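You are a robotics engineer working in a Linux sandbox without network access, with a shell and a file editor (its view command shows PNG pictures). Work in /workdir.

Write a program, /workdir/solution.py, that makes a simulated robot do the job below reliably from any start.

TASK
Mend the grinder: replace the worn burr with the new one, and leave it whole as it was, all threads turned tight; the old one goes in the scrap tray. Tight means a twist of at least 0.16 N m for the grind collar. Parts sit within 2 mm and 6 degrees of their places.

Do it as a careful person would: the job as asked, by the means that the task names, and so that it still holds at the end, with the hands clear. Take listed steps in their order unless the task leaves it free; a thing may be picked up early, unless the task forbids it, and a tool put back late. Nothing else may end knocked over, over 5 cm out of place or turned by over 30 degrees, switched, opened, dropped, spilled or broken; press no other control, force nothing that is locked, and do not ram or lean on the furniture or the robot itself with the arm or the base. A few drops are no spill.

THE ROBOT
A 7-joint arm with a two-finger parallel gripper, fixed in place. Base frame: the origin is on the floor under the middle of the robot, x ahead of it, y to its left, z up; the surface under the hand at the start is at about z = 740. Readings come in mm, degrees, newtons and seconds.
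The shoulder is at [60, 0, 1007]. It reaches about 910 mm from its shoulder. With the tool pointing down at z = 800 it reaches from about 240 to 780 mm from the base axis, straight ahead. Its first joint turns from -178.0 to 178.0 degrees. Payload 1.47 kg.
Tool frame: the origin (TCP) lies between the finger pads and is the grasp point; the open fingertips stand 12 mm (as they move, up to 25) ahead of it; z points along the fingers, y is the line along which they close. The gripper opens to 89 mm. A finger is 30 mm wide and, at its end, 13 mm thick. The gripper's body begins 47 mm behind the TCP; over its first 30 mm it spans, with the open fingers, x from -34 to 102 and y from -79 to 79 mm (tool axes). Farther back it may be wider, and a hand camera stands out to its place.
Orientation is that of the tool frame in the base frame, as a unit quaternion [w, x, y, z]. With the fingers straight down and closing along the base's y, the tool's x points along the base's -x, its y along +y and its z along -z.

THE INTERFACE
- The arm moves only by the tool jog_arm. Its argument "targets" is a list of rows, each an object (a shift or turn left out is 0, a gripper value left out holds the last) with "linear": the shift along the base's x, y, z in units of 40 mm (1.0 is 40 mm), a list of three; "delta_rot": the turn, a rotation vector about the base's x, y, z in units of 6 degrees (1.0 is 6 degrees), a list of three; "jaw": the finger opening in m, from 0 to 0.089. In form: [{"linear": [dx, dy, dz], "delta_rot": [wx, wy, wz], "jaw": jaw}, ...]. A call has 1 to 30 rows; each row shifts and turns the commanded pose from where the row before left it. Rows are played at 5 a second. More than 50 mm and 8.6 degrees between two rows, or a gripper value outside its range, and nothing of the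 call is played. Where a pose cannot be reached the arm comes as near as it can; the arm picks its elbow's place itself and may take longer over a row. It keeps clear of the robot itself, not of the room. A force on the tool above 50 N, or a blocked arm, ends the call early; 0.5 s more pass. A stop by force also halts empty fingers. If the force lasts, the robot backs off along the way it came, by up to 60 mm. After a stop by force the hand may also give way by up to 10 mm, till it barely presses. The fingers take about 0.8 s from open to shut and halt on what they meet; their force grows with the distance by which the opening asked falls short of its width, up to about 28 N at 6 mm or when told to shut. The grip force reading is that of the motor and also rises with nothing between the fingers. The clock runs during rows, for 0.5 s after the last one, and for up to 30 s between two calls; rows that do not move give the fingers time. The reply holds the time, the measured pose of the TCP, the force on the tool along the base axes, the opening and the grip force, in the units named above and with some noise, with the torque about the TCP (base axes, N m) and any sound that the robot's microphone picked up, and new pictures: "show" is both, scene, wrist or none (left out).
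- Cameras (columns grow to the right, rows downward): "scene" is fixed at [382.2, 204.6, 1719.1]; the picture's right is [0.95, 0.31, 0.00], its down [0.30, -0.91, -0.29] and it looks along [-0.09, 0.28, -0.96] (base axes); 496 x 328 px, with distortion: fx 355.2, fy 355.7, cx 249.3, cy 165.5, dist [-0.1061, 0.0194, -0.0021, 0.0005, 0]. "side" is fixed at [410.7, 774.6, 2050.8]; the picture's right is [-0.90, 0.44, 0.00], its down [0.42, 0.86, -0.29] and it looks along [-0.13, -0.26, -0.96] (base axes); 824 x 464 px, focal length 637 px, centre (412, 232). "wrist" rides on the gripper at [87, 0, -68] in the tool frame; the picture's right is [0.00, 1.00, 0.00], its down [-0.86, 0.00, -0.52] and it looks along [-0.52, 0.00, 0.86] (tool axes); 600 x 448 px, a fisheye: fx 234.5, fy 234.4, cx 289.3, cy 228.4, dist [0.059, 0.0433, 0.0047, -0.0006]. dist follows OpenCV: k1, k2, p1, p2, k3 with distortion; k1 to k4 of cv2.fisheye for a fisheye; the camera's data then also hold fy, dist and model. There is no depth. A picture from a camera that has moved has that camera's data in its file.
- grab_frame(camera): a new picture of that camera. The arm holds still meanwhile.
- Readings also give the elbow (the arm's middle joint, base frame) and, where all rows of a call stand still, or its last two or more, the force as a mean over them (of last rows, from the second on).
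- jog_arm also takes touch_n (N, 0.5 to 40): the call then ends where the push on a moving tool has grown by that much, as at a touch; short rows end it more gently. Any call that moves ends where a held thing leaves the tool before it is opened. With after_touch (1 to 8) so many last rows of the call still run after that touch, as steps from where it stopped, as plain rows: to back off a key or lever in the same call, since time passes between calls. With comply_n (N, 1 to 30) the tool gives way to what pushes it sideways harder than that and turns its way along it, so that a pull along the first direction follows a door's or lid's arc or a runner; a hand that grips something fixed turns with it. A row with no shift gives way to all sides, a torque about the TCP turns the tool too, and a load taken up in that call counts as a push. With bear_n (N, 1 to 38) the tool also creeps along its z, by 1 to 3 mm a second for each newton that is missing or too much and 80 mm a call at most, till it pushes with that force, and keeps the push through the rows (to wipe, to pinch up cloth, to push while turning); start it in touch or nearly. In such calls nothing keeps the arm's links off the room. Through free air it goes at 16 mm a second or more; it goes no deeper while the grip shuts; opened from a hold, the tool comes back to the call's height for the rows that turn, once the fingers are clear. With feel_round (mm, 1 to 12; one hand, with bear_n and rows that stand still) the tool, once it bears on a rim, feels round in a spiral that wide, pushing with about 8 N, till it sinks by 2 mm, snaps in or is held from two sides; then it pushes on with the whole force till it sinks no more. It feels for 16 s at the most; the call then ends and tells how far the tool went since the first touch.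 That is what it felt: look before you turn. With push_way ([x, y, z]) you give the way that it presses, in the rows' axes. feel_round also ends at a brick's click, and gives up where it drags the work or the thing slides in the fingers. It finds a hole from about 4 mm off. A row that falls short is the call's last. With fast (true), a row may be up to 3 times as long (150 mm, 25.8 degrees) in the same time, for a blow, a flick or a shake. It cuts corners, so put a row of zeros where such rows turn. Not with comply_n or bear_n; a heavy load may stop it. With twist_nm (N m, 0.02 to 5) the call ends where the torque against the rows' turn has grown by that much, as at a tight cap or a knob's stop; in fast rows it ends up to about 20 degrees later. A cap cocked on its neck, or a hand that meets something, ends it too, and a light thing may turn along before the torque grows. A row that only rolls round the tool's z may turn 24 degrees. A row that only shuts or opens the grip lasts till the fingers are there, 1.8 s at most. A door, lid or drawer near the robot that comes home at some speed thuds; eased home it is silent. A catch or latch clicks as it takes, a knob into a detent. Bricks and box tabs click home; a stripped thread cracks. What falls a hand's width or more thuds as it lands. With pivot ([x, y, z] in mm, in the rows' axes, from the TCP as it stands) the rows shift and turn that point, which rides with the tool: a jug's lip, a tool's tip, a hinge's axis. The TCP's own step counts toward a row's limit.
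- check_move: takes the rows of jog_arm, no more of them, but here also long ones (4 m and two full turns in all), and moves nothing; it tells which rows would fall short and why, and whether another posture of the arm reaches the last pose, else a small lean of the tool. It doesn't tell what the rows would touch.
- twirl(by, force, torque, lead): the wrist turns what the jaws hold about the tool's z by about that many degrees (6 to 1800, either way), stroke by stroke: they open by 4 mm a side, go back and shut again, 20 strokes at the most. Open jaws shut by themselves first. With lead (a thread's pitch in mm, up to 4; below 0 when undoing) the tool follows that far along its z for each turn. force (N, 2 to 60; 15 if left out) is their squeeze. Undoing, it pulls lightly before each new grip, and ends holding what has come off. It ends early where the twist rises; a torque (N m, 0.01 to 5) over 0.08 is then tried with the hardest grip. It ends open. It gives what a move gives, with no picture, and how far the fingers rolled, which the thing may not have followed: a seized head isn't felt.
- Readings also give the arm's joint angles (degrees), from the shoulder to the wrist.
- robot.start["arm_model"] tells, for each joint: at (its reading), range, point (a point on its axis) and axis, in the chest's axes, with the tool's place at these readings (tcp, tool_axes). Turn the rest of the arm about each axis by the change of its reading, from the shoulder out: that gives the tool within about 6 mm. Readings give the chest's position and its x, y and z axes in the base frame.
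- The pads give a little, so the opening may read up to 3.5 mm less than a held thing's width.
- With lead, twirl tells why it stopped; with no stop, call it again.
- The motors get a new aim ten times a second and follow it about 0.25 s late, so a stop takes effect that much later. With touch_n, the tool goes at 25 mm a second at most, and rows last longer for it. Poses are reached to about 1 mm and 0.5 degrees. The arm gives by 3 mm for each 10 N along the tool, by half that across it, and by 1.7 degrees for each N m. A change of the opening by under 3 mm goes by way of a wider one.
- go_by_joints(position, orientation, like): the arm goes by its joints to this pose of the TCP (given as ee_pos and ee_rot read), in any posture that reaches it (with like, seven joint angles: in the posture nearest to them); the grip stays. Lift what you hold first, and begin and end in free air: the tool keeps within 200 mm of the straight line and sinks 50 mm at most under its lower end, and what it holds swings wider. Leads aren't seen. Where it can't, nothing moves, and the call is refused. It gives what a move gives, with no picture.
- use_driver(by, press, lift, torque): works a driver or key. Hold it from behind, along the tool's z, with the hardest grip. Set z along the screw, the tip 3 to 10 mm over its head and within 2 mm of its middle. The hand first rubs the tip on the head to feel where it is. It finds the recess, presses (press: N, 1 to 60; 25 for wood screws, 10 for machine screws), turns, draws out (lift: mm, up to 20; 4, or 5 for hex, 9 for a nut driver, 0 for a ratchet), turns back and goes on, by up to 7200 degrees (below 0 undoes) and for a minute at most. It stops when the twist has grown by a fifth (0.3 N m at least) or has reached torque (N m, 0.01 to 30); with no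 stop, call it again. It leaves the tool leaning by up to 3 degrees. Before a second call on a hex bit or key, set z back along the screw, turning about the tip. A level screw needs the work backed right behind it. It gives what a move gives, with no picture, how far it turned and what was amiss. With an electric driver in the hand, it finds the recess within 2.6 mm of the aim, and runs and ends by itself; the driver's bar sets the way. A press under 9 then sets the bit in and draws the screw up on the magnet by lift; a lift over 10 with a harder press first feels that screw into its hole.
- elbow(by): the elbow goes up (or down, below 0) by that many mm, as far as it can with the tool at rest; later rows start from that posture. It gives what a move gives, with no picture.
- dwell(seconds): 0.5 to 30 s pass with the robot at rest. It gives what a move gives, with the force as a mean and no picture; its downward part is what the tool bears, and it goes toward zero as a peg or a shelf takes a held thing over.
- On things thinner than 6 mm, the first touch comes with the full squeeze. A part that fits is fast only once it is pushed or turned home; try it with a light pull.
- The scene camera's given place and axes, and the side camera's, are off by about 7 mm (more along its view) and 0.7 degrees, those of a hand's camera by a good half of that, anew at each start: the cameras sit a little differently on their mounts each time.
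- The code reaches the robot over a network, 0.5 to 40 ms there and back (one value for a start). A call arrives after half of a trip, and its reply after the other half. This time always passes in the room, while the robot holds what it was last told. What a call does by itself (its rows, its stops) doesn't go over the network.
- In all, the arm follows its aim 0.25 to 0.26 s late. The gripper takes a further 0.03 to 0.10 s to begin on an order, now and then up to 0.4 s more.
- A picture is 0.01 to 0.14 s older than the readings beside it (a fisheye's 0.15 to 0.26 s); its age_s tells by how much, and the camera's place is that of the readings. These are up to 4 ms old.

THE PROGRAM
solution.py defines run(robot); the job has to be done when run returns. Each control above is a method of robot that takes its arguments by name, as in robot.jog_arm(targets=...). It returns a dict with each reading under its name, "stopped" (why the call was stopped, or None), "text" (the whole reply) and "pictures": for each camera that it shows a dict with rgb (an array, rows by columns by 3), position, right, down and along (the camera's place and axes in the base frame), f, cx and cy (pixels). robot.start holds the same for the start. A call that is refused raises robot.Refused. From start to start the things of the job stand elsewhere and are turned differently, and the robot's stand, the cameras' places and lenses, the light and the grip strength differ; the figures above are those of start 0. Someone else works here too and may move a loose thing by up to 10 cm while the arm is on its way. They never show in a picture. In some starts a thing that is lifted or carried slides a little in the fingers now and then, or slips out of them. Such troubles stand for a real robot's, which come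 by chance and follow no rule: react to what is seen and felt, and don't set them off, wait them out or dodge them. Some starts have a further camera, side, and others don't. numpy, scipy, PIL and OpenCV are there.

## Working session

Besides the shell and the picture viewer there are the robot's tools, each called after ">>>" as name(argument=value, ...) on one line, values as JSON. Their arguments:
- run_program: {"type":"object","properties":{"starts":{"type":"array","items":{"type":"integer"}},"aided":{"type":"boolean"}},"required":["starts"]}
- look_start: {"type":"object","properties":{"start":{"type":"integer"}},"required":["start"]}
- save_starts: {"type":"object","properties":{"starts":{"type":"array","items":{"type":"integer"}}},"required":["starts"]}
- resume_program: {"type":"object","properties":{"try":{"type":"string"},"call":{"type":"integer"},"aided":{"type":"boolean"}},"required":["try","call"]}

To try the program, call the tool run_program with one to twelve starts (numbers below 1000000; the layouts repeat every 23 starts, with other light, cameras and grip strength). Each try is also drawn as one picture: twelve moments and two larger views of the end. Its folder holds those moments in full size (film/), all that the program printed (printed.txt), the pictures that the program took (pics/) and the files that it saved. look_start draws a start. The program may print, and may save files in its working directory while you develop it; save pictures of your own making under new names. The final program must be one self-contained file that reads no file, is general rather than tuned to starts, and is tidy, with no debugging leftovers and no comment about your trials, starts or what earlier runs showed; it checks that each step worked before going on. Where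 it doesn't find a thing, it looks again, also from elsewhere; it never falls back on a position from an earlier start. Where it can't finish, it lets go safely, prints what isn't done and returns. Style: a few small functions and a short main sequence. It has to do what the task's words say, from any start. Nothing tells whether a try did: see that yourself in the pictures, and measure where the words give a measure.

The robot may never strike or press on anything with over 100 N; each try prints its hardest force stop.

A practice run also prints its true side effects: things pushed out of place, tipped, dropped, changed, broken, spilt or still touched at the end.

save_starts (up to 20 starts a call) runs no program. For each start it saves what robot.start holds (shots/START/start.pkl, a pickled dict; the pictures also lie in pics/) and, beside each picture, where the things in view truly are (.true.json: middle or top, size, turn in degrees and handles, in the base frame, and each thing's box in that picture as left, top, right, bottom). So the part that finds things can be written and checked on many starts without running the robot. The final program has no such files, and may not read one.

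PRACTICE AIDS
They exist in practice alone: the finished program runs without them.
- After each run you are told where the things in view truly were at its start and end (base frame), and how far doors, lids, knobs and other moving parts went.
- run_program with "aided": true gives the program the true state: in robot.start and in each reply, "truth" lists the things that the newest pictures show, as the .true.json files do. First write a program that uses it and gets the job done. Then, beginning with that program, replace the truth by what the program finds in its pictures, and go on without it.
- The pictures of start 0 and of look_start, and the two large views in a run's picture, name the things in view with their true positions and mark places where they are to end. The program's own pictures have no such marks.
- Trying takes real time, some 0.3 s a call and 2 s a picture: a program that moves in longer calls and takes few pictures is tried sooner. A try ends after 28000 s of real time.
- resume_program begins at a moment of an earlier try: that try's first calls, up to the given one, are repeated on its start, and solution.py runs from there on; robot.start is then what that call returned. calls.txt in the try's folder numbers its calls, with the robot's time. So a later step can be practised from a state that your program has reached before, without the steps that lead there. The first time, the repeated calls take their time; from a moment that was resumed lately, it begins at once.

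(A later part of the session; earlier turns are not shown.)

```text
[99.8] move: [120.4, 479.6, 901.6, -97.0, -0.0, -0.2] F=[0.5, -0.2, -0.3] T=[0.03, 0.03, -0.02] w=0.1 g=19.0 
      | stops so far: 1
   REL lifted burr retainer [ -0.4   0.4 -63.6] yaw 97 tilt 0 w 0.1 at [120. 480. 838.]
[101.4] move: [-10.5, 349.9, 896.3, -78.6, 0.3, -0.1] F=[0.1, 0.7, -0.4] T=[-0.01, 0.05, 0.04] w=0.1 g=18.6 
      | stops so far: 1
   REL carried burr retainer [130.5 130.1 -58.3] yaw 79 tilt 0 w 0.1 at [120. 480. 838.]
   LOST
[103.2] move: [-10.1, 350.7, 896.1, -78.7, 0.2, 0.0] F=[0.1, -0.1, -0.0] T=[-0.02, 0.02, -0.02] w=0.1 g=19.3 
      | stops so far: 1
[105.0] move: [-10.1, 350.7, 896.1, -78.7, 0.2, 0.0] F=[-0.0, 0.2, 0.1] T=[-0.06, -0.01, -0.01] w=0.1 g=18.7 
      | stops so far: 1
{'new burr': (array([225., 383., 752.]), 51.0, 0), 'bean funnel': (array([-132.,  491.,  766.]), 28.0, 0), 'grind collar': (array([-117.,  370.,  759.]), -63.0, 0), 'worn burr': (array([120., 480., 828.]), 0.0, 0), 'scrap tray': (array([295., 570., 754.]), 156.0, 0), 'burr retainer': (array([120., 480., 838.]), 0.0, 0), 'grinder leaflet': (array([207., 808., 873.]), -3.0, 0), 'valve coil': (array([-542.,  369.,  758.]), -14.0, 0), 'spout stand': (array([-550.,  569.,  753.]), 0.0, 0)}

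start 12: the program ran to its end; ended at 83 s after 59 calls; force stops 0; side effects: none; picture: runs/015_start12/film.png
truly, at the start (base frame, mm): new burr middle [303.0, 376.0, 752.0], turned 118.0 degrees; bean funnel middle [170.0, 480.0, 873.0], turned 0.0 degrees; grind collar middle [170.0, 480.0, 837.0], turned 0.0 degrees; worn burr middle [170.0, 480.0, 828.0], turned 0.0 degrees; scrap tray top [368.0, 534.0, 744.0], turned -5.0 degrees
truly, at the end (base frame, mm): new burr middle [303.0, 376.0, 752.0], turned 118.0 degrees; burr retainer middle [170.0, 480.0, 838.0], turned 0.0 degrees; bean funnel middle [-80.0, 490.0, 766.0], turned 28.0 degrees; grind collar middle [-68.0, 357.0, 759.0], turned -54.0 degrees; worn burr middle [170.0, 480.0, 828.0], turned 0.0 degrees; scrap tray top [368.0, 534.0, 744.0], turned -5.0 degrees; valve coil middle [-422.0, 368.0, 758.0], turned 20.0 degrees; valve coil middle [-492.0, 369.0, 758.0], turned -14.0 degrees
.3] T=[-0.07, 0.03, -0.01] w=57.6 g=27.3 
[58.6] move: [170.9, 480.3, 853.0, 37.3, 0.0, 0.3] F=[1.1, 0.8, -1.3] T=[-0.06, 0.0, -0.02] w=57.6 g=27.6 
[59.9] grip: [170.0, 479.6, 853.2, 36.8, 0.0, 0.3] F=[0.5, 0.0, -0.0] T=[0.0, 0.01, 0.02] w=67.9 g=0.1 
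[63.0] move: [170.9, 479.8, 853.3, -243.3, -0.1, 0.2] F=[0.1, 1.0, -0.1] T=[-0.02, 0.01, -0.01] w=67.9 g=0.0 
[63.7] exact: [170.6, 480.0, 853.3, -242.9, -0.1, 0.2] F=[-1.0, -0.5, 0.2] T=[0.0, 0.03, 0.04] w=67.9 g=0.0 
[64.4] exact: [170.6, 479.9, 853.3, -242.9, -0.1, 0.2] F=[0.2, -0.4, 0.5] T=[0.0, 0.0, 0.01] w=67.9 g=0.0 
[65.2] exact: [169.1, 479.9, 852.4, -242.9, -0.1, 0.2] F=[-0.3, -0.1, -0.1] T=[0.0, 0.01, -0.02] w=67.9 g=0.2 
[65.8] exact: [170.7, 479.8, 852.5, -242.9, -0.1, 0.2] F=[-0.4, -0.3, 0.6] T=[-0.02, 0.01, 0.0] w=67.9 g=0.1 
[66.6] exact: [170.6, 479.8, 852.5, -242.9, -0.1, 0.2] F=[0.5, -0.6, -0.3] T=[0.07, 0.0, 0.0] w=67.9 g=0.1 
[67.3] exact: [169.0, 479.9, 852.5, -242.9, -0.1, 0.2] F=[-0.4, 0.3, -0.4] T=[0.0, 0.0, 0.03] w=67.9 g=0.0 
[68.8] grip: [170.1, 480.0, 852.7, -243.0, 0.2, -0.3] F=[1.2, 1.0, 1.4] T=[-0.02, -0.03, -0.01] w=57.6 g=27.8 
[73.5] move: [169.7, 480.1, 853.6, 37.2, -0.3, -0.2] F=[-0.1, 0.9, 0.2] T=[-0.02, 0.01, 0.03] w=57.6 g=27.7 
[75.2] move: [169.1, 480.7, 884.3, 37.1, -0.4, -0.1] F=[-0.4, 0.7, -1.7] T=[0.01, 0.01, -0.02] w=57.3 g=25.6 
[75.9] move: [169.4, 479.8, 891.3, 37.1, -0.4, -0.1] F=[-0.1, 0.0, -0.4] T=[-0.01, 0.02, 0.01] w=57.3 g=26.0 
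   REL lifted grind collar [  0.6   0.2 -11.3] yaw 1 tilt 0 w 57.3 at [170. 480. 880.]
[79.8] move: [-70.3, 368.9, 890.8, -70.5, 0.1, -0.2] F=[-0.4, -0.6, 0.6] T=[-0.01, -0.02, -0.01] w=0.0 g=23.3 stopped in row 14: the held thing left the tool; t
   REL carried grind collar [   2.3  -11.9 -131.8] yaw 16 tilt 0 w 0.0 at [-68. 357. 759.]
   LOST
[81.6] move: [-70.1, 369.0, 890.8, -70.5, 0.1, -0.2] F=[0.1, -0.0, 0.1] T=[-0.03, 0.0, 0.01] w=0.0 g=22.7 
[83.3] move: [-70.1, 369.0, 890.8, -70.5, 0.1, -0.2] F=[0.0, 0.0, -0.1] T=[0.0, 0.01, 0.02] w=0.0 g=23.1 
{'new burr': (array([303., 376., 752.]), 118.0, 0), 'bean funnel': (array([-80., 490., 766.]), 28.0, 0), 'grind collar': (array([-68., 357., 759.]), -54.0, 0), 'worn burr': (array([170., 480., 828.]), 0.0, 0), 'scrap tray': (array([368., 534., 744.]), -5.0, 0), 'burr retainer': (array([170., 480., 838.]), 0.0, 0), 'grinder leaflet': (array([164., 805., 873.]), -1.0, 0), 'valve coil': (array([-492.,  369.,  758.]), -14.0, 0), 'spout stand': (array([-500.,  569.,  753.]), 0.0, 0)}

start 16: the program ran to its end; ended at 255 s after 206 calls; force stops 0; side effects: none; picture: runs/015_start16/film.png
truly, at the start (base frame, mm): new burr middle [250.0, 311.0, 752.0], turned 53.0 degrees; bean funnel middle [170.0, 430.0, 873.0], turned 0.0 degrees; grind collar middle [170.0, 430.0, 837.0], turned 0.0 degrees; worn burr middle [170.0, 430.0, 828.0], turned 0.0 degrees; scrap tray top [337.0, 510.0, 744.0], turned -18.0 degrees; grinder leaflet middle [79.0, 736.0, 873.0], turned 3.0 degrees
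truly, at the end (base frame, mm): new burr middle [171.0, 429.0, 828.0], turned -1.0 degrees; burr retainer middle [171.0, 430.0, 838.0], turned 1.0 degrees; bean funnel middle [169.0, 430.0, 873.0], turned -1.0 degrees; grind collar middle [170.0, 430.0, 838.0], turned 40.0 degrees; worn burr middle [328.0, 492.0, 756.0], turned -14.0 degrees; scrap tray top [337.0, 510.0, 744.0], turned -18.0 degrees; scrap tray middle [337.0, 510.0, 754.0], turned -18.0 degrees; grinder leaflet middle [79.0, 736.0, 873.0], turned 3.0 degrees
-0.1, -0.3, -0.2] T=[0.0, 0.0, 0.24] w=58.1 g=22.0 
[229.6] move: [170.1, 430.0, 849.4, -256.2, 0.1, -0.1] F=[0.5, -0.2, -1.1] T=[0.07, -0.07, 0.23] w=58.1 g=22.3 
[230.5] move: [170.1, 430.0, 849.4, -259.9, 0.0, -0.2] F=[0.1, 0.4, 0.7] T=[0.04, -0.03, 0.31] w=58.1 g=22.4 
   TIGHT [0.04, -0.03, 0.31]
[232.0] grip: [170.1, 430.0, 849.4, -260.3, 0.0, -0.2] F=[0.0, 0.1, -0.2] T=[-0.04, 0.02, 0.04] w=76.0 g=0.0 
[233.2] move: [168.3, 430.7, 947.9, -260.3, 0.2, -0.3] F=[-0.4, 0.3, -0.3] T=[0.02, 0.01, 0.02] w=76.0 g=0.1 
[238.5] move: [-82.1, 440.2, 948.1, -72.0, -0.3, -0.2] F=[0.7, 0.0, -0.4] T=[0.04, 0.01, 0.03] w=76.0 g=0.0 
[239.9] move: [-81.6, 439.8, 825.3, -72.3, -0.2, -0.0] F=[0.4, 0.4, 0.7] T=[0.0, 0.02, -0.01] w=76.0 g=0.0 
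[240.9] move: [-81.5, 438.8, 783.7, -72.4, -0.2, -0.0] F=[0.1, -0.1, 0.6] T=[-0.01, 0.01, -0.02] w=76.0 g=0.0 
[241.6] exact: [-81.6, 438.9, 780.0, -72.3, -0.1, -0.1] F=[0.2, 1.0, -0.5] T=[0.03, 0.0, 0.01] w=76.0 g=0.1 
[242.3] exact: [-81.4, 438.9, 781.5, -72.3, -0.1, -0.1] F=[-0.2, 1.0, 0.9] T=[-0.01, -0.01, 0.02] w=76.0 g=0.1 
[243.8] grip: [-81.4, 438.9, 781.5, -72.4, -0.2, -0.0] F=[0.0, -0.0, 0.3] T=[-0.02, 0.0, -0.02] w=56.1 g=22.9 
   REL gripped bean funnel [  0.4   0.1 -15.5] yaw 103 tilt 0 w 56.1 at [-81. 439. 766.]
[245.6] move: [-82.4, 440.1, 811.4, -72.4, -0.2, -0.0] F=[0.5, -0.2, 0.2] T=[0.0, 0.01, -0.02] w=56.1 g=22.8 
[246.7] move: [-80.9, 440.4, 912.7, -72.3, -0.2, -0.0] F=[-0.2, 0.4, -0.8] T=[0.0, -0.01, 0.0] w=56.1 g=22.7 
   REL lifted bean funnel [ -0.1   0.6 -15.7] yaw 104 tilt 1 w 56.1 at [-81. 441. 897.]
[248.7] move: [170.8, 431.4, 912.2, -104.2, 0.1, 0.1] F=[0.2, -0.1, -0.3] T=[-0.03, 0.01, -0.02] w=56.1 g=22.5 
   REL carried bean funnel [  0.2   0.6 -16.2] yaw 104 tilt 0 w 56.1 at [171. 432. 896.]
[249.4] move: [170.6, 430.9, 915.7, -104.2, 0.1, 0.1] F=[-1.1, -0.5, -0.7] T=[-0.01, -0.02, 0.02] w=56.1 g=22.4 
[250.1] exact: [169.9, 430.0, 912.5, -104.2, 0.1, 0.1] F=[0.7, -1.6, -0.4] T=[0.02, -0.01, 0.02] w=56.1 g=21.9 
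[252.8] move: [169.0, 430.2, 889.2, -104.6, -0.0, 0.0] F=[0.8, -0.2, 0.7] T=[0.02, 0.01, 0.01] w=56.1 g=22.3 stopped in row 11: the force on the tool changed b
   SEAT bean funnel 0.2
   REL seated bean funnel [  0.   -0.2 -16.2] yaw 104 tilt 0 w 56.1 at [169. 430. 873.]
[254.2] grip: [169.0, 430.2, 889.2, -104.6, -0.0, 0.0] F=[0.1, -0.2, 0.1] T=[-0.02, 0.04, 0.01] w=75.9 g=0.1 
[255.1] move: [169.3, 430.0, 950.7, -104.6, 0.2, -0.0] F=[-0.4, -0.4, 0.6] T=[0.03, -0.04, -0.01] w=75.9 g=0.1

start 17: the program ran to its end; ended at 21 s after 22 calls; force stops 0; side effects: none; picture: runs/015_start17/film.png
truly, at the start (base frame, mm): new burr middle [83.0, 282.0, 752.0], turned -79.0 degrees; bean funnel middle [120.0, 430.0, 873.0], turned 0.0 degrees; grind collar middle [120.0, 430.0, 837.0], turned 0.0 degrees; worn burr middle [120.0, 430.0, 828.0], turned 0.0 degrees; scrap tray top [282.0, 485.0, 744.0], turned -14.0 degrees; scrap tray middle [282.0, 485.0, 754.0], turned -14.0 degrees; grinder leaflet middle [185.0, 790.0, 873.0], turned 2.0 degrees
truly, at the end (base frame, mm): new burr middle [83.0, 282.0, 752.0], turned -79.0 degrees; burr retainer middle [120.0, 430.0, 838.0], turned 0.0 degrees; bean funnel middle [-40.0, 435.0, 766.0], turned 9.0 degrees; grind collar middle [120.0, 430.0, 837.0], turned 0.0 degrees; worn burr middle [120.0, 430.0, 828.0], turned 0.0 degrees; scrap tray top [282.0, 485.0, 744.0], turned -14.0 degrees; valve coil middle [-472.0, 318.0, 758.0], turned 20.0 degrees; scrap tray middle [282.0, 485.0, 754.0], turned -14.0 degrees
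[3.2] move: [118.8, 430.0, 960.2, -98.2, -0.2, 0.0] F=[-0.1, 0.0, 0.4] T=[-0.02, 0.02, 0.01] w=88.8 g=0.1 
[4.5] move: [119.4, 429.2, 960.4, -97.7, -0.0, 0.0] F=[-0.2, 0.3, 0.1] T=[0.02, 0.01, 0.01] w=75.8 g=0.1 
[5.2] move: [119.4, 430.7, 933.2, -97.7, -0.2, 0.0] F=[0.0, -0.3, 0.1] T=[0.01, 0.01, -0.05] w=75.8 g=0.1 
[6.2] move: [119.8, 431.4, 893.6, -97.5, -0.2, 0.0] F=[0.3, -0.4, -0.2] T=[-0.01, -0.01, 0.0] w=75.8 g=0.1 
[6.9] exact: [120.2, 430.5, 889.5, -97.7, -0.2, 0.0] F=[0.3, 0.0, -0.5] T=[-0.02, -0.03, -0.01] w=75.8 g=0.1 
[7.6] exact: [120.3, 430.4, 888.4, -97.7, -0.2, 0.0] F=[0.7, -0.8, 0.1] T=[-0.03, 0.02, 0.0] w=75.8 g=0.1 
[8.4] exact: [120.2, 430.5, 888.5, -97.7, -0.0, 0.0] F=[0.0, -0.8, -0.3] T=[-0.01, -0.01, -0.02] w=75.8 g=0.1 
[9.1] exact: [120.3, 430.5, 888.6, -97.7, -0.0, 0.0] F=[-0.1, -0.2, 0.6] T=[0.0, 0.0, 0.0] w=75.8 g=0.1 
[9.8] exact: [120.3, 430.5, 888.5, -97.7, -0.0, 0.0] F=[1.4, -0.4, -0.5] T=[0.0, 0.0, 0.0] w=75.8 g=0.0 
[10.6] exact: [120.2, 430.5, 888.5, -97.7, -0.0, 0.0] F=[-0.3, -1.2, 0.2] T=[0.05, -0.02, 0.0] w=75.8 g=0.1 
[12.1] grip: [120.0, 429.5, 889.0, -97.7, 0.2, -0.2] F=[-0.1, -0.1, 0.2] T=[0.01, 0.01, 0.04] w=55.9 g=27.4 
   REL gripped bean funnel [  0.   -0.5 -16. ] yaw 98 tilt 0 w 55.9 at [120. 429. 873.]
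[13.9] move: [119.9, 429.7, 919.1, -97.7, 0.2, -0.2] F=[0.4, -0.5, 0.9] T=[0.0, 0.01, -0.01] w=55.9 g=27.4 
[14.6] move: [120.2, 430.2, 914.6, -97.7, 0.2, -0.2] F=[-0.7, -0.1, -0.1] T=[-0.02, -0.03, 0.01] w=55.9 g=27.4 
   REL lifted bean funnel [ -0.2  -0.2 -15.6] yaw 98 tilt 0 w 55.9 at [120. 430. 899.]
[17.2] move: [-130.6, 440.3, 913.1, -66.7, 0.2, -0.1] F=[-0.6, -1.6, -0.6] T=[-0.02, -0.02, 0.0] w=0.0 g=22.2 stopped in row 7: the held thing left the tool; th
      | heard: thud
   REL carried bean funnel [  90.6   -5.3 -147.1] yaw 76 tilt 0 w 0.0 at [-40. 435. 766.]
   LOST
[18.9] move: [-130.4, 440.3, 913.1, -66.7, 0.2, -0.1] F=[0.0, -0.2, -0.1] T=[-0.02, -0.02, 0.0] w=0.0 g=23.1 
[20.7] move: [-130.4, 440.3, 913.1, -66.7, 0.2, -0.1] F=[0.0, 0.0, 0.2] T=[0.01, 0.0, 0.01] w=0.0 g=23.1 
{'new burr': (array([ 83., 282., 752.]), -79.0, 0), 'bean funnel': (array([-40., 435., 766.]), 9.0, 0), 'grind collar': (array([120., 430., 837.]), 0.0, 0), 'worn burr': (array([120., 430., 828.]), 0.0, 0), 'scrap tray': (array([282., 485., 754.]), -14.0, 0), 'grinder leaflet': (array([185., 790., 873.]), 2.0, 0), 'burr retainer': (array([120., 430., 838.]), 0.0, 0), 'valve coil': (array([-472.,  318.,  758.]), 20.0, 0)}

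start 20: the program ran to its end; ended at 260 s after 217 calls; force stops 0; side effects: none; picture: runs/015_start20/film.png
truly, at the start (base frame, mm): new burr middle [209.0, 421.0, 752.0], turned -107.0 degrees; bean funnel middle [170.0, 530.0, 873.0], turned 0.0 degrees; grind collar middle [170.0, 530.0, 837.0], turned 0.0 degrees; worn burr middle [170.0, 530.0, 828.0], turned 0.0 degrees; scrap tray top [350.0, 469.0, 744.0], turned -84.0 degrees
truly, at the end (base frame, mm): new burr middle [170.0, 530.0, 828.0], turned 180.0 degrees; burr retainer middle [170.0, 530.0, 838.0], turned 0.0 degrees; bean funnel middle [170.0, 530.0, 873.0], turned 0.0 degrees; grind collar middle [170.0, 530.0, 838.0], turned 48.0 degrees; worn burr middle [332.0, 453.0, 756.0], turned -21.0 degrees; scrap tray top [343.0, 470.0, 744.0], turned -85.0 degrees; scrap tray middle [343.0, 470.0, 754.0], turned -85.0 degrees; grinder leaflet middle [247.0, 888.0, 873.0], turned 4.0 degrees
.8, -75.2, -0.2, -0.0] F=[0.2, 0.6, -0.4] T=[-0.05, 0.04, -0.03] w=76.2 g=0.0 
[240.8] move: [-83.1, 540.0, 825.4, -75.3, -0.2, -0.0] F=[0.3, -0.8, -0.8] T=[0.03, -0.01, 0.0] w=76.2 g=0.0 
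[241.8] move: [-81.2, 539.5, 783.3, -75.3, -0.2, -0.0] F=[0.7, -0.3, -0.2] T=[0.0, 0.02, -0.03] w=76.2 g=0.1 
[242.5] exact: [-81.2, 538.9, 781.0, -75.3, -0.2, -0.0] F=[0.8, -0.8, 0.0] T=[-0.01, 0.0, -0.01] w=76.2 g=0.1 
[243.2] exact: [-80.5, 540.0, 781.7, -75.3, -0.1, 0.1] F=[0.0, 1.0, -0.9] T=[-0.03, 0.01, 0.03] w=76.2 g=0.1 
[243.9] exact: [-81.2, 539.2, 781.8, -75.3, -0.2, -0.0] F=[-0.3, -0.1, -0.5] T=[0.01, 0.03, 0.01] w=76.2 g=0.0 
[244.6] exact: [-80.4, 540.1, 782.0, -75.3, -0.2, -0.0] F=[-0.7, 0.0, -0.2] T=[0.01, -0.03, 0.03] w=76.2 g=0.0 
[245.3] exact: [-80.5, 539.9, 781.8, -75.3, -0.2, -0.0] F=[0.7, 0.1, 0.4] T=[-0.03, 0.0, -0.03] w=76.2 g=0.1 
[246.1] exact: [-80.4, 540.0, 781.9, -75.3, -0.2, -0.0] F=[-0.1, -0.2, -0.1] T=[0.0, 0.01, 0.03] w=76.2 g=0.0 
[247.6] grip: [-80.5, 540.0, 782.0, -75.3, -0.2, -0.0] F=[-0.2, 0.1, -0.0] T=[0.04, 0.0, 0.0] w=56.1 g=27.3 
   REL gripped bean funnel [ -0.5   0.  -16. ] yaw 101 tilt 0 w 56.1 at [-81. 540. 766.]
[249.3] move: [-80.5, 540.0, 811.8, -75.3, -0.0, 0.2] F=[-0.2, 0.0, -1.2] T=[0.01, 0.01, 0.01] w=56.1 g=26.7 
[250.4] move: [-80.7, 539.3, 913.0, -75.3, -0.0, 0.0] F=[-0.1, 0.0, 0.0] T=[0.0, 0.02, 0.0] w=56.1 g=27.4 
   REL lifted bean funnel [ -0.3   0.7 -16. ] yaw 101 tilt 0 w 56.1 at [-81. 540. 897.]
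[252.4] move: [170.5, 531.0, 912.7, -101.8, 0.5, -0.0] F=[0.6, 0.2, -1.0] T=[-0.02, -0.01, 0.02] w=56.1 g=27.0 
   REL carried bean funnel [  0.5   0.  -15.7] yaw 102 tilt 1 w 56.1 at [171. 531. 897.]
[253.2] move: [170.7, 530.7, 916.0, -101.8, 0.5, -0.0] F=[0.5, 0.2, -0.3] T=[0.02, -0.04, 0.03] w=56.1 g=27.2 
[253.9] exact: [169.3, 530.5, 913.7, -101.8, 0.5, -0.0] F=[0.0, 0.1, -0.1] T=[-0.01, -0.04, -0.02] w=56.1 g=27.9 
[254.6] exact: [170.0, 529.9, 913.8, -101.8, 0.5, -0.0] F=[1.0, 0.8, 0.7] T=[0.02, 0.0, 0.04] w=56.1 g=27.3 
[257.5] move: [170.2, 530.3, 888.8, -101.8, 0.1, -0.1] F=[1.2, -1.0, 1.0] T=[-0.02, 0.01, 0.0] w=56.1 g=27.3 stopped in row 11: the force on the tool changed b
   SEAT bean funnel -0.2
   REL seated bean funnel [ -0.2  -0.3 -15.8] yaw 102 tilt 0 w 56.1 at [170. 530. 873.]
[258.8] grip: [170.2, 530.3, 888.8, -101.8, -0.1, -0.1] F=[-0.1, -0.1, 0.2] T=[0.01, -0.01, 0.0] w=76.0 g=0.0 
[259.7] move: [169.2, 529.2, 949.5, -101.8, -0.1, -0.1] F=[0.0, 0.0, -0.4] T=[-0.01, -0.02, -0.01] w=76.0 g=0.0

start 22: the program ran to its end; ended at 118 s after 94 calls; force stops 0; side effects: none; picture: runs/015_start22/film.png
truly, at the start (base frame, mm): new burr middle [427.0, 416.0, 752.0], turned -80.0 degrees; bean funnel middle [220.0, 530.0, 873.0], turned 0.0 degrees; grind collar middle [220.0, 530.0, 837.0], turned 0.0 degrees; worn burr middle [220.0, 530.0, 828.0], turned 0.0 degrees; scrap tray top [403.0, 541.0, 744.0], turned 26.0 degrees; scrap tray middle [403.0, 541.0, 754.0], turned 26.0 degrees
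truly, at the end (base frame, mm): new burr middle [427.0, 416.0, 752.0], turned -80.0 degrees; burr retainer middle [90.0, 401.0, 745.0], turned 20.0 degrees; bean funnel middle [-30.0, 540.0, 766.0], turned 26.0 degrees; grind collar middle [-20.0, 421.0, 759.0], turned -72.0 degrees; worn burr middle [220.0, 530.0, 828.0], turned 2.0 degrees; scrap tray top [403.0, 541.0, 744.0], turned 26.0 degrees; scrap tray middle [403.0, 541.0, 754.0], turned 26.0 degrees; grinder leaflet middle [360.0, 803.0, 873.0], turned -8.0 degrees; pump barrel middle [742.0, 580.0, 825.0], turned 0.0 degrees; pump spring middle [792.0, 580.0, 770.0], turned 0.0 degrees
=[-0.1, 0.0, -0.0] T=[-0.03, -0.01, 0.0] w=63.6 g=0.0 
[101.0] move: [90.2, 398.8, 900.4, -94.5, 0.1, -0.1] F=[-1.2, -0.9, -0.9] T=[-0.03, -0.01, 0.02] w=63.6 g=0.0 
[103.3] move: [219.0, 530.3, 900.1, -106.8, 0.1, -0.1] F=[-0.3, -0.4, -0.1] T=[-0.02, 0.02, -0.01] w=55.6 g=0.1 
[104.8] move: [219.1, 530.3, 900.1, -106.8, 0.1, -0.1] F=[0.3, 0.8, -0.1] T=[-0.02, 0.0, -0.01] w=55.6 g=0.1 
[105.8] move: [220.7, 530.2, 858.6, -106.8, 0.1, -0.2] F=[1.2, 0.7, 0.2] T=[0.02, -0.01, -0.01] w=55.6 g=0.0 
[106.5] exact: [220.6, 529.4, 855.0, -106.8, 0.1, -0.1] F=[-0.4, 0.0, -1.3] T=[0.01, -0.03, 0.01] w=55.6 g=0.1 
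[107.3] exact: [220.6, 529.5, 855.2, -106.8, 0.1, -0.2] F=[1.0, 0.7, 0.4] T=[0.03, 0.01, 0.02] w=55.6 g=0.1 
[108.0] exact: [220.5, 530.3, 854.3, -106.8, 0.1, -0.1] F=[-0.6, 0.7, 0.1] T=[0.0, 0.02, 0.02] w=55.6 g=0.2 
[108.8] exact: [219.7, 529.9, 854.4, -106.8, 0.1, -0.2] F=[0.4, 0.0, -0.6] T=[0.01, 0.0, 0.02] w=55.6 g=0.1 
[110.3] grip: [220.0, 530.3, 854.5, -106.8, 0.0, 0.3] F=[-0.0, -0.0, 0.1] T=[0.0, 0.0, 0.0] w=37.7 g=27.8 
   REL gripped worn burr [  0.   -0.3 -26.5] yaw 107 tilt 0 w 37.7 at [220. 530. 828.]
[112.3] move: [219.8, 529.7, 882.8, -106.8, 0.0, 0.3] F=[-0.7, 0.6, -0.5] T=[-0.02, 0.0, 0.01] w=0.0 g=22.7 stopped in row 6: the held thing left the tool; th
[113.0] move: [219.3, 529.3, 899.5, -106.8, 0.0, 0.3] F=[-0.1, 0.3, -0.9] T=[-0.01, -0.02, 0.0] w=0.0 g=22.4 
   REL lifted worn burr [  0.7   0.7 -71.5] yaw 109 tilt 0 w 0.0 at [220. 530. 828.]
[114.6] move: [391.9, 523.8, 899.0, -122.4, 0.0, 0.4] F=[0.3, -0.1, -0.5] T=[-0.05, 0.01, 0.0] w=0.0 g=22.6 
   REL carried worn burr [-171.9    6.2  -71. ] yaw 124 tilt 0 w 0.0 at [220. 530. 828.]
   LOST
[116.4] move: [392.2, 523.5, 899.1, -122.4, 0.0, 0.4] F=[0.1, -0.1, 0.0] T=[0.04, -0.02, -0.02] w=0.0 g=23.1 
[118.2] move: [392.2, 523.5, 899.1, -122.4, 0.0, 0.4] F=[-0.1, 0.1, 0.1] T=[0.0, -0.01, -0.01] w=0.0 g=23.0 
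{'new burr': (array([427., 416., 752.]), -80.0, 0), 'bean funnel': (array([-30., 540., 766.]), 26.0, 0), 'grind collar': (array([-20., 421., 759.]), -72.0, 0), 'worn burr': (array([220., 530., 828.]), 2.0, 0), 'scrap tray': (array([403., 541., 754.]), 26.0, 0), 'burr retainer': (array([ 90., 401., 745.]), 20.0, 0), 'grinder leaflet': (array([360., 803., 873.]), -8.0, 0), 'valve coil': (array([-442.,  419.,  758.]), -14.0, 0), 'spout stand': (array([-450.,  619.,  753.]), 0.0, 0), 'pump barrel': (array([742., 580., 825.]), 0.0, 0), 'pump spring': (array([792., 580., 770.]), 0.0, 0)}
```

```bash
cd /workdir && ls && cat lib.py && cat e11.py && cat camlib.py mos.py mk.sh
```

```text
camlib.py
e1.py
e10.py
e11.py
e2.py
e3.py
e4.py
e5.py
e6.py
e7.py
e8.py
e9.py
lib.py
ls_starts.py
mk.sh
mos.py
pics
runs
shots
solution.py
start0
v
import numpy as np, cv2
from scipy.spatial.transform import Rotation as Rot
Z = np.array([0, 0, 1.]); Z0 = dict(linear=[0, 0, 0])
WATCH = []
def down(yaw):
    return Rot.from_euler('z', yaw, degrees=True) * Rot.from_quat([0, 1, 0, 0])

def rot_of(r):
    w, x, y, z = r['ee_rot']
    return Rot.from_quat([x, y, z, w])

class Arm:
    def __init__(s, robot):
        s.robot = robot
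        s.r = robot.start
        s.cmd = s.pose(); s.var = 1.0
    def pose(s):
        """x y z yaw tiltx tilty"""
        r = s.r
        yaw, ty, tx = (rot_of(r) * down(0).inv()).as_euler('zyx', degrees=True)
        p = r['ee_pos']
        g = np.degrees(np.arctan2(p[1], p[0] - 60)) - 180 - r['joint angles'][6]
        yaw += 360 * round((g - yaw) / 360)
        return np.array([*p, yaw, tx, ty])
    def log(s, tag):
        r = s.r
        print(f"[{r['clock']:.1f}] {tag}: {s.pose().round(1).tolist()} F={np.round(r.get('mean force', r['ft_force']),1).tolist()} T={r['torque']} w={r['width']} g={r['grip_force']} {(r['stopped'] or '')[:50]}")
        known = ('clock', 'ee_pos', 'ee_rot', 'ft_force', 'torque', 'width', 'grip_force', 'joint angles', 'elbow', 'chest', 'joints allow', 'mean force', 'stopped')
        for l in r['text'].split('\n'):
            if not l.startswith(known): print('      |', l)
    def jog(s, rows, tag='jog', **kw):
        s.r = s.robot.jog_arm(targets=rows, **kw); s.log(tag); return s.r
    def move(s, p=None, yaw=None, jaw=None, step=40, astep=8, tag='move', hold=0, free=True, **kw):
        goal = s.cmd.copy()
        if p is not None: goal[:3] = p
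        if yaw is not None: goal[3] = yaw; goal[4:] = 0
        d = goal - s.cmd
        n = int(max(1, np.ceil(np.linalg.norm(d[:3]) / step), np.ceil(np.linalg.norm(d[3:]) / astep)))
        if astep > 8: 
            d[4:] = 0; goal[4:] = s.cmd[4:]
        row = dict(linear=(d[:3] / n / 40).tolist(), delta_rot=(d[[4, 5, 3]] / n / 6).tolist())
        if jaw is not None: row['jaw'] = jaw / 1000
        rows = [row] * n + [Z0] * hold
        start = s.cmd.copy()
        while rows:
            s.jog(rows[:30], tag, **kw); rows = rows[30:]
            if s.r['stopped']: break
        m = s.pose()
        if s.r['stopped'] or 'bear_n' in kw or 'comply_n' in kw:
            t = (m - start)[:4] @ d[:4] / max(d[:4] @ d[:4], 1e-9)
            s.cmd = start + t * d if 'bear_n' not in kw and 'comply_n' not in kw else m
            s.var += 0.3
        else:
            s.cmd = goal
            if free:
                v = (0.35 + min(np.linalg.norm(d[:3]) + abs(d[3]), 40) / 40) ** 2
                s.var += 0.01
                k = s.var / (s.var + v); s.cmd += k * (m - s.cmd); s.var *= 1 - k
        return s.r
    def exact(s, p, yaw=None, tol=0.45, n=6):
        for _ in range(n):
            s.move(p, yaw if yaw is not None else s.cmd[3], tag='exact')
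            if np.linalg.norm(s.pose()[:2] - p[:2]) < tol: break
    def grip(s, jaw, tag='grip'):
        return s.jog([dict(jaw=jaw / 1000)] + [Z0] * 2, tag)
    def look(s, cam='wrist'):
        r = s.robot.grab_frame(camera=cam); s.truth = r.get('truth', [])
        for t in s.truth:
            if t['name'] in WATCH: print('   T', t['name'], t.get('centre', t.get('top')), t.get('yaw'), t.get('tilt'), t.get('foot_top_z'))
        return r['pictures'][cam]
PARTS = {  # foot height in the grinder, grip height over the foot, approach opening
    'bean funnel': (847, 42, 76), 'grind collar': (818, 30, 76), 'burr retainer': (833, 25, 64), 'worn burr': (816, 39, 56), 'new burr': (816, 39, 56)}
KNOWN = {}
def see(a, cam='wrist'):
    a.look(cam)
    for t in a.truth:
        c = np.array(t.get('centre', t.get('top')))
        KNOWN[t['name']] = (c, t['yaw'], t.get('tilt', 0))
def natural(p):
    return np.degrees(np.arctan2(p[1], p[0] - 60)) - 180
def rel(a, name, tag):
    see(a); c, y, t = KNOWN[name]; p = a.pose()
    print('   REL', tag, name, (c - p[:3]).round(1), 'yaw', round((y - p[3]) % 360), 'tilt', t, 'w', a.r['width'], 'at', c)
def carry(a, name, p, yaw):
    top = 860 + PARTS[name][1] + (12 if name == 'bean funnel' else 0)
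    a.move([*a.cmd[:2], a.cmd[2] + 30], step=5, free=False)
    a.move([*a.cmd[:2], top])
    rel(a, name, 'lifted')
    a.move([p[0], p[1], top], yaw)
    rel(a, name, 'carried')
    if a.r['width'] < 30: raise SystemExit
def park(a, name, p, floor=740):
    carry(a, name, p, natural(p))
    a.move([p[0], p[1], floor + PARTS[name][1] + 12])
    rel(a, name, 'low')
    a.move([p[0], p[1], floor + PARTS[name][1] - 6], step=3, touch_n=3)
    a.grip(PARTS[name][2])
    a.move([p[0], p[1], 900])
def take(a, name, p, foot, yaw):
    a.move([p[0], p[1], max(a.cmd[2], 900)], yaw, jaw=PARTS[name][2])
    a.move([p[0], p[1], foot + PARTS[name][1] + 45])
    see(a)
    if foot == 740:
        q = KNOWN[name][0]
        if np.linalg.norm(q[:2] - p[:2]) > 4: print('   MOVED', name, p, q); a.move([p[0], p[1], 900]); return take(a, name, q, foot, yaw)
        p = q
    a.move([p[0], p[1], foot + PARTS[name][1] + 3])
    a.exact(np.array([p[0], p[1], foot + PARTS[name][1]]))
    a.grip(0)
    rel(a, name, 'gripped')
def seat(a, name, G, yaw, dz=0):
    carry(a, name, G, yaw)
    z = PARTS[name][0] + PARTS[name][1] + dz
    a.move([G[0], G[1], z + 28])
    off = KNOWN[name][0][:2] - a.pose()[:2]
    a.exact(np.array([G[0], G[1], z + 25]))
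    a.move([G[0], G[1], z - 6], step=3, touch_n=5)
    print('   SEAT', name, round(a.pose()[2] - z, 1))
    rel(a, name, 'seated')
def run(robot):
    a = Arm(robot)
    for t in robot.start['truth']: KNOWN[t['name']] = (np.array(t.get('centre', t.get('top'))), t['yaw'], 0)
    G = KNOWN['bean funnel'][0].astype(float); G[2] = 0; n = natural(G)
    spots = {'bean funnel': G + (-250, 10, 0), 'grind collar': G + (-240, -110, 0), 'burr retainer': G + (-130, -130, 0)}
    try:
        a.move(G + 960 * Z, n)
        take(a, 'bean funnel', G, 847, n); park(a, 'bean funnel', spots['bean funnel'])
        take(a, 'grind collar', G, 818, n - 140)
        for k in range(4):
            if k:
                a.grip(68); a.move(None, n - 140, astep=22); a.exact(G + a.cmd[2] * Z); a.grip(0)
            a.move(a.cmd[:3] + Z * 1.5 * 280 / 360, n + 140, astep=14, free=False, twist_nm=0.8)
        park(a, 'grind collar', spots['grind collar'])
        take(a, 'burr retainer', G, 833, n); park(a, 'burr retainer', spots['burr retainer'])
        take(a, 'worn burr', G, 816, n)
        T = KNOWN['scrap tray'][0]; v = T[:2] - (60, 0); T[:2] -= v / np.linalg.norm(v) * 20
        park(a, 'worn burr', T, 744)
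        for name in ('new burr', 'burr retainer', 'grind collar', 'bean funnel'):
            p = KNOWN[name][0]
            take(a, name, p, 740, natural(p))
            yaw = n + 140 if name == 'grind collar' else n
            if name == 'new burr':
                yaw = a.pose()[3] - KNOWN[name][1]; yaw += 180 * round((n - yaw) / 180)
            seat(a, name, G, yaw, 4.5 * (name == 'grind collar'))
            if name == 'grind collar':
                for k in range(4):
                    if k:
                        a.grip(68); a.move(None, n + 140, astep=22); a.exact(G + a.cmd[2] * Z); a.grip(0)
                    a.move(a.cmd[:3] - Z * 1.5 * 260 / 360, n - 120, astep=14, free=False, twist_nm=0.2)
                for k in range(12):
                    a.move(None, a.cmd[3] - 4, free=False, hold=1)
                    if a.r['torque'][2] > 0.26: break
                print('   TIGHT', a.r['torque'])
            a.grip(PARTS[name][2]); a.move(G + 950 * Z)
    except SystemExit:
        print('   LOST'); 
        for k in range(2): a.move(None, hold=5)
        see(a); see(a, 'scene'); print(KNOWN)
import numpy as np, cv2, json
def load(path):
    c=json.load(open(path.replace('.png','.json')))
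    for k in ('position','right','down','along'): c[k]=np.array(c[k],float)
    c['rgb']=cv2.imread(path)[:,:,::-1].copy()
    return c
def project(c,P):
    P=np.asarray(P,float); d=P-c['position']
    x,y,z=d@c['right'],d@c['down'],d@c['along']
    k=list(c.get('dist',[0]*5)); fy=c.get('fy',c['f'])
    if c.get('model')=='fisheye':
        r=np.hypot(x,y)+1e-9; t=np.arctan2(r,z); t2=t*t
        s=t*(1+t2*(k[0]+t2*(k[1]+t2*(k[2]+t2*k[3]))))/r
        u,v=x*s,y*s
    else:
        x,y=x/z,y/z; r2=x*x+y*y; g=1+r2*(k[0]+r2*(k[1]+r2*k[4]))
        u=x*g+2*k[2]*x*y+k[3]*(r2+2*x*x); v=y*g+k[2]*(r2+2*y*y)+2*k[3]*x*y
    return np.stack([c['cx']+c['f']*u,c['cy']+fy*v],-1)
def sample(c,P,interp=cv2.INTER_CUBIC):
    uv=project(c,P).astype(np.float32)
    return cv2.remap(c['rgb'],uv[...,0],uv[...,1],interp)
def virt(c,target,half,n=600,up=(0,0,1)):
    """pinhole view from the camera towards target, +-half mm wide at it"""
    t=np.array(target,float); a=t-c['position']; a/=np.linalg.norm(a)
    r=np.cross(a,up); r/=np.linalg.norm(r); d=np.cross(a,r)
    g=np.linspace(-half,half,n)
    return sample(c,t+g[None,:,None]*r+g[:,None,None]*d)[:,:,::-1].copy()
def ortho(c,centre,half,n=600):
    g=np.linspace(-half,half,n)
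    return sample(c,np.array(centre,float)+g[None,:,None]*np.array([1,0,0])+g[:,None,None]*np.array([0,-1,0]))[:,:,::-1].copy()
import cv2,numpy as np,sys,pickle
def mosaic(ims,cols,out,scale=1):
    h=max(i.shape[0] for i in ims); w=max(i.shape[1] for i in ims)
    rows=(len(ims)+cols-1)//cols
    M=np.zeros((rows*h,cols*w,3),np.uint8)
    for k,i in enumerate(ims):
        M[k//cols*h:k//cols*h+i.shape[0],k%cols*w:k%cols*w+i.shape[1]]=i
    if scale!=1: M=cv2.resize(M,None,fx=scale,fy=scale,interpolation=cv2.INTER_CUBIC if scale>1 else cv2.INTER_AREA)
    cv2.imwrite(out,M)
#!/bin/bash
cat lib.py "$@" > solution.py
```

```bash
cd /workdir && ls runs; for d in runs/015_*; do echo == $d; grep -E "MOVED|LOST|SEAT|TIGHT|left the tool|heard" $d/printed.txt | cut -c1-200; done
```

```text
003_start0
004_start0
005_start0
006_start0
007_start0
008_start0
009_start0
010_start0
011_start0
012_start0
013_start0
014_start0
015_start1
015_start11
015_start12
015_start16
015_start17
015_start2
015_start20
015_start22
015_start3
015_start5
015_start7
015_start8
== runs/015_start1
   LOST
== runs/015_start11
   LOST
== runs/015_start12
[79.8] move: [-70.3, 368.9, 890.8, -70.5, 0.1, -0.2] F=[-0.4, -0.6, 0.6] T=[-0.01, -0.02, -0.01] w=0.0 g=23.3 stopped in row 14: the held thing left the tool; t
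   LOST
== runs/015_start16
   SEAT new burr 6.7
   SEAT burr retainer 0.3
   SEAT grind collar 3.6
   TIGHT [0.04, -0.03, 0.31]
   SEAT bean funnel 0.2
== runs/015_start17
[17.2] move: [-130.6, 440.3, 913.1, -66.7, 0.2, -0.1] F=[-0.6, -1.6, -0.6] T=[-0.02, -0.02, 0.0] w=0.0 g=22.2 stopped in row 7: the held thing left the tool; th
      | heard: thud
   LOST
== runs/015_start2
   SEAT new burr 0.3
   SEAT burr retainer 0.4
   SEAT grind collar 0.4
   TIGHT [0.04, -0.03, 0.27]
   SEAT bean funnel 0.0
== runs/015_start20
   SEAT new burr -0.1
   SEAT burr retainer 0.1
   SEAT grind collar 0.3
   TIGHT [0.06, 0.01, 0.29]
   SEAT bean funnel -0.2
== runs/015_start22
[112.3] move: [219.8, 529.7, 882.8, -106.8, 0.0, 0.3] F=[-0.7, 0.6, -0.5] T=[-0.02, 0.0, 0.01] w=0.0 g=22.7 stopped in row 6: the held thing left the tool; th
   LOST
== runs/015_start3
      | heard: thud
   LOST
== runs/015_start5
   SEAT new burr 0.5
   SEAT burr retainer 0.5
   SEAT grind collar 0.9
   TIGHT [-0.01, -0.01, 0.29]
   SEAT bean funnel -0.4
== runs/015_start7
   SEAT new burr -0.2
   SEAT burr retainer -0.3
   SEAT grind collar -0.2
   TIGHT [0.04, 0.0, 0.29]
   SEAT bean funnel -0.8
== runs/015_start8
   SEAT new burr 0.4
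   SEAT burr retainer -0.9
   SEAT grind collar -0.1
   TIGHT [0.04, 0.0, 0.27]
   SEAT bean funnel 0.5
```

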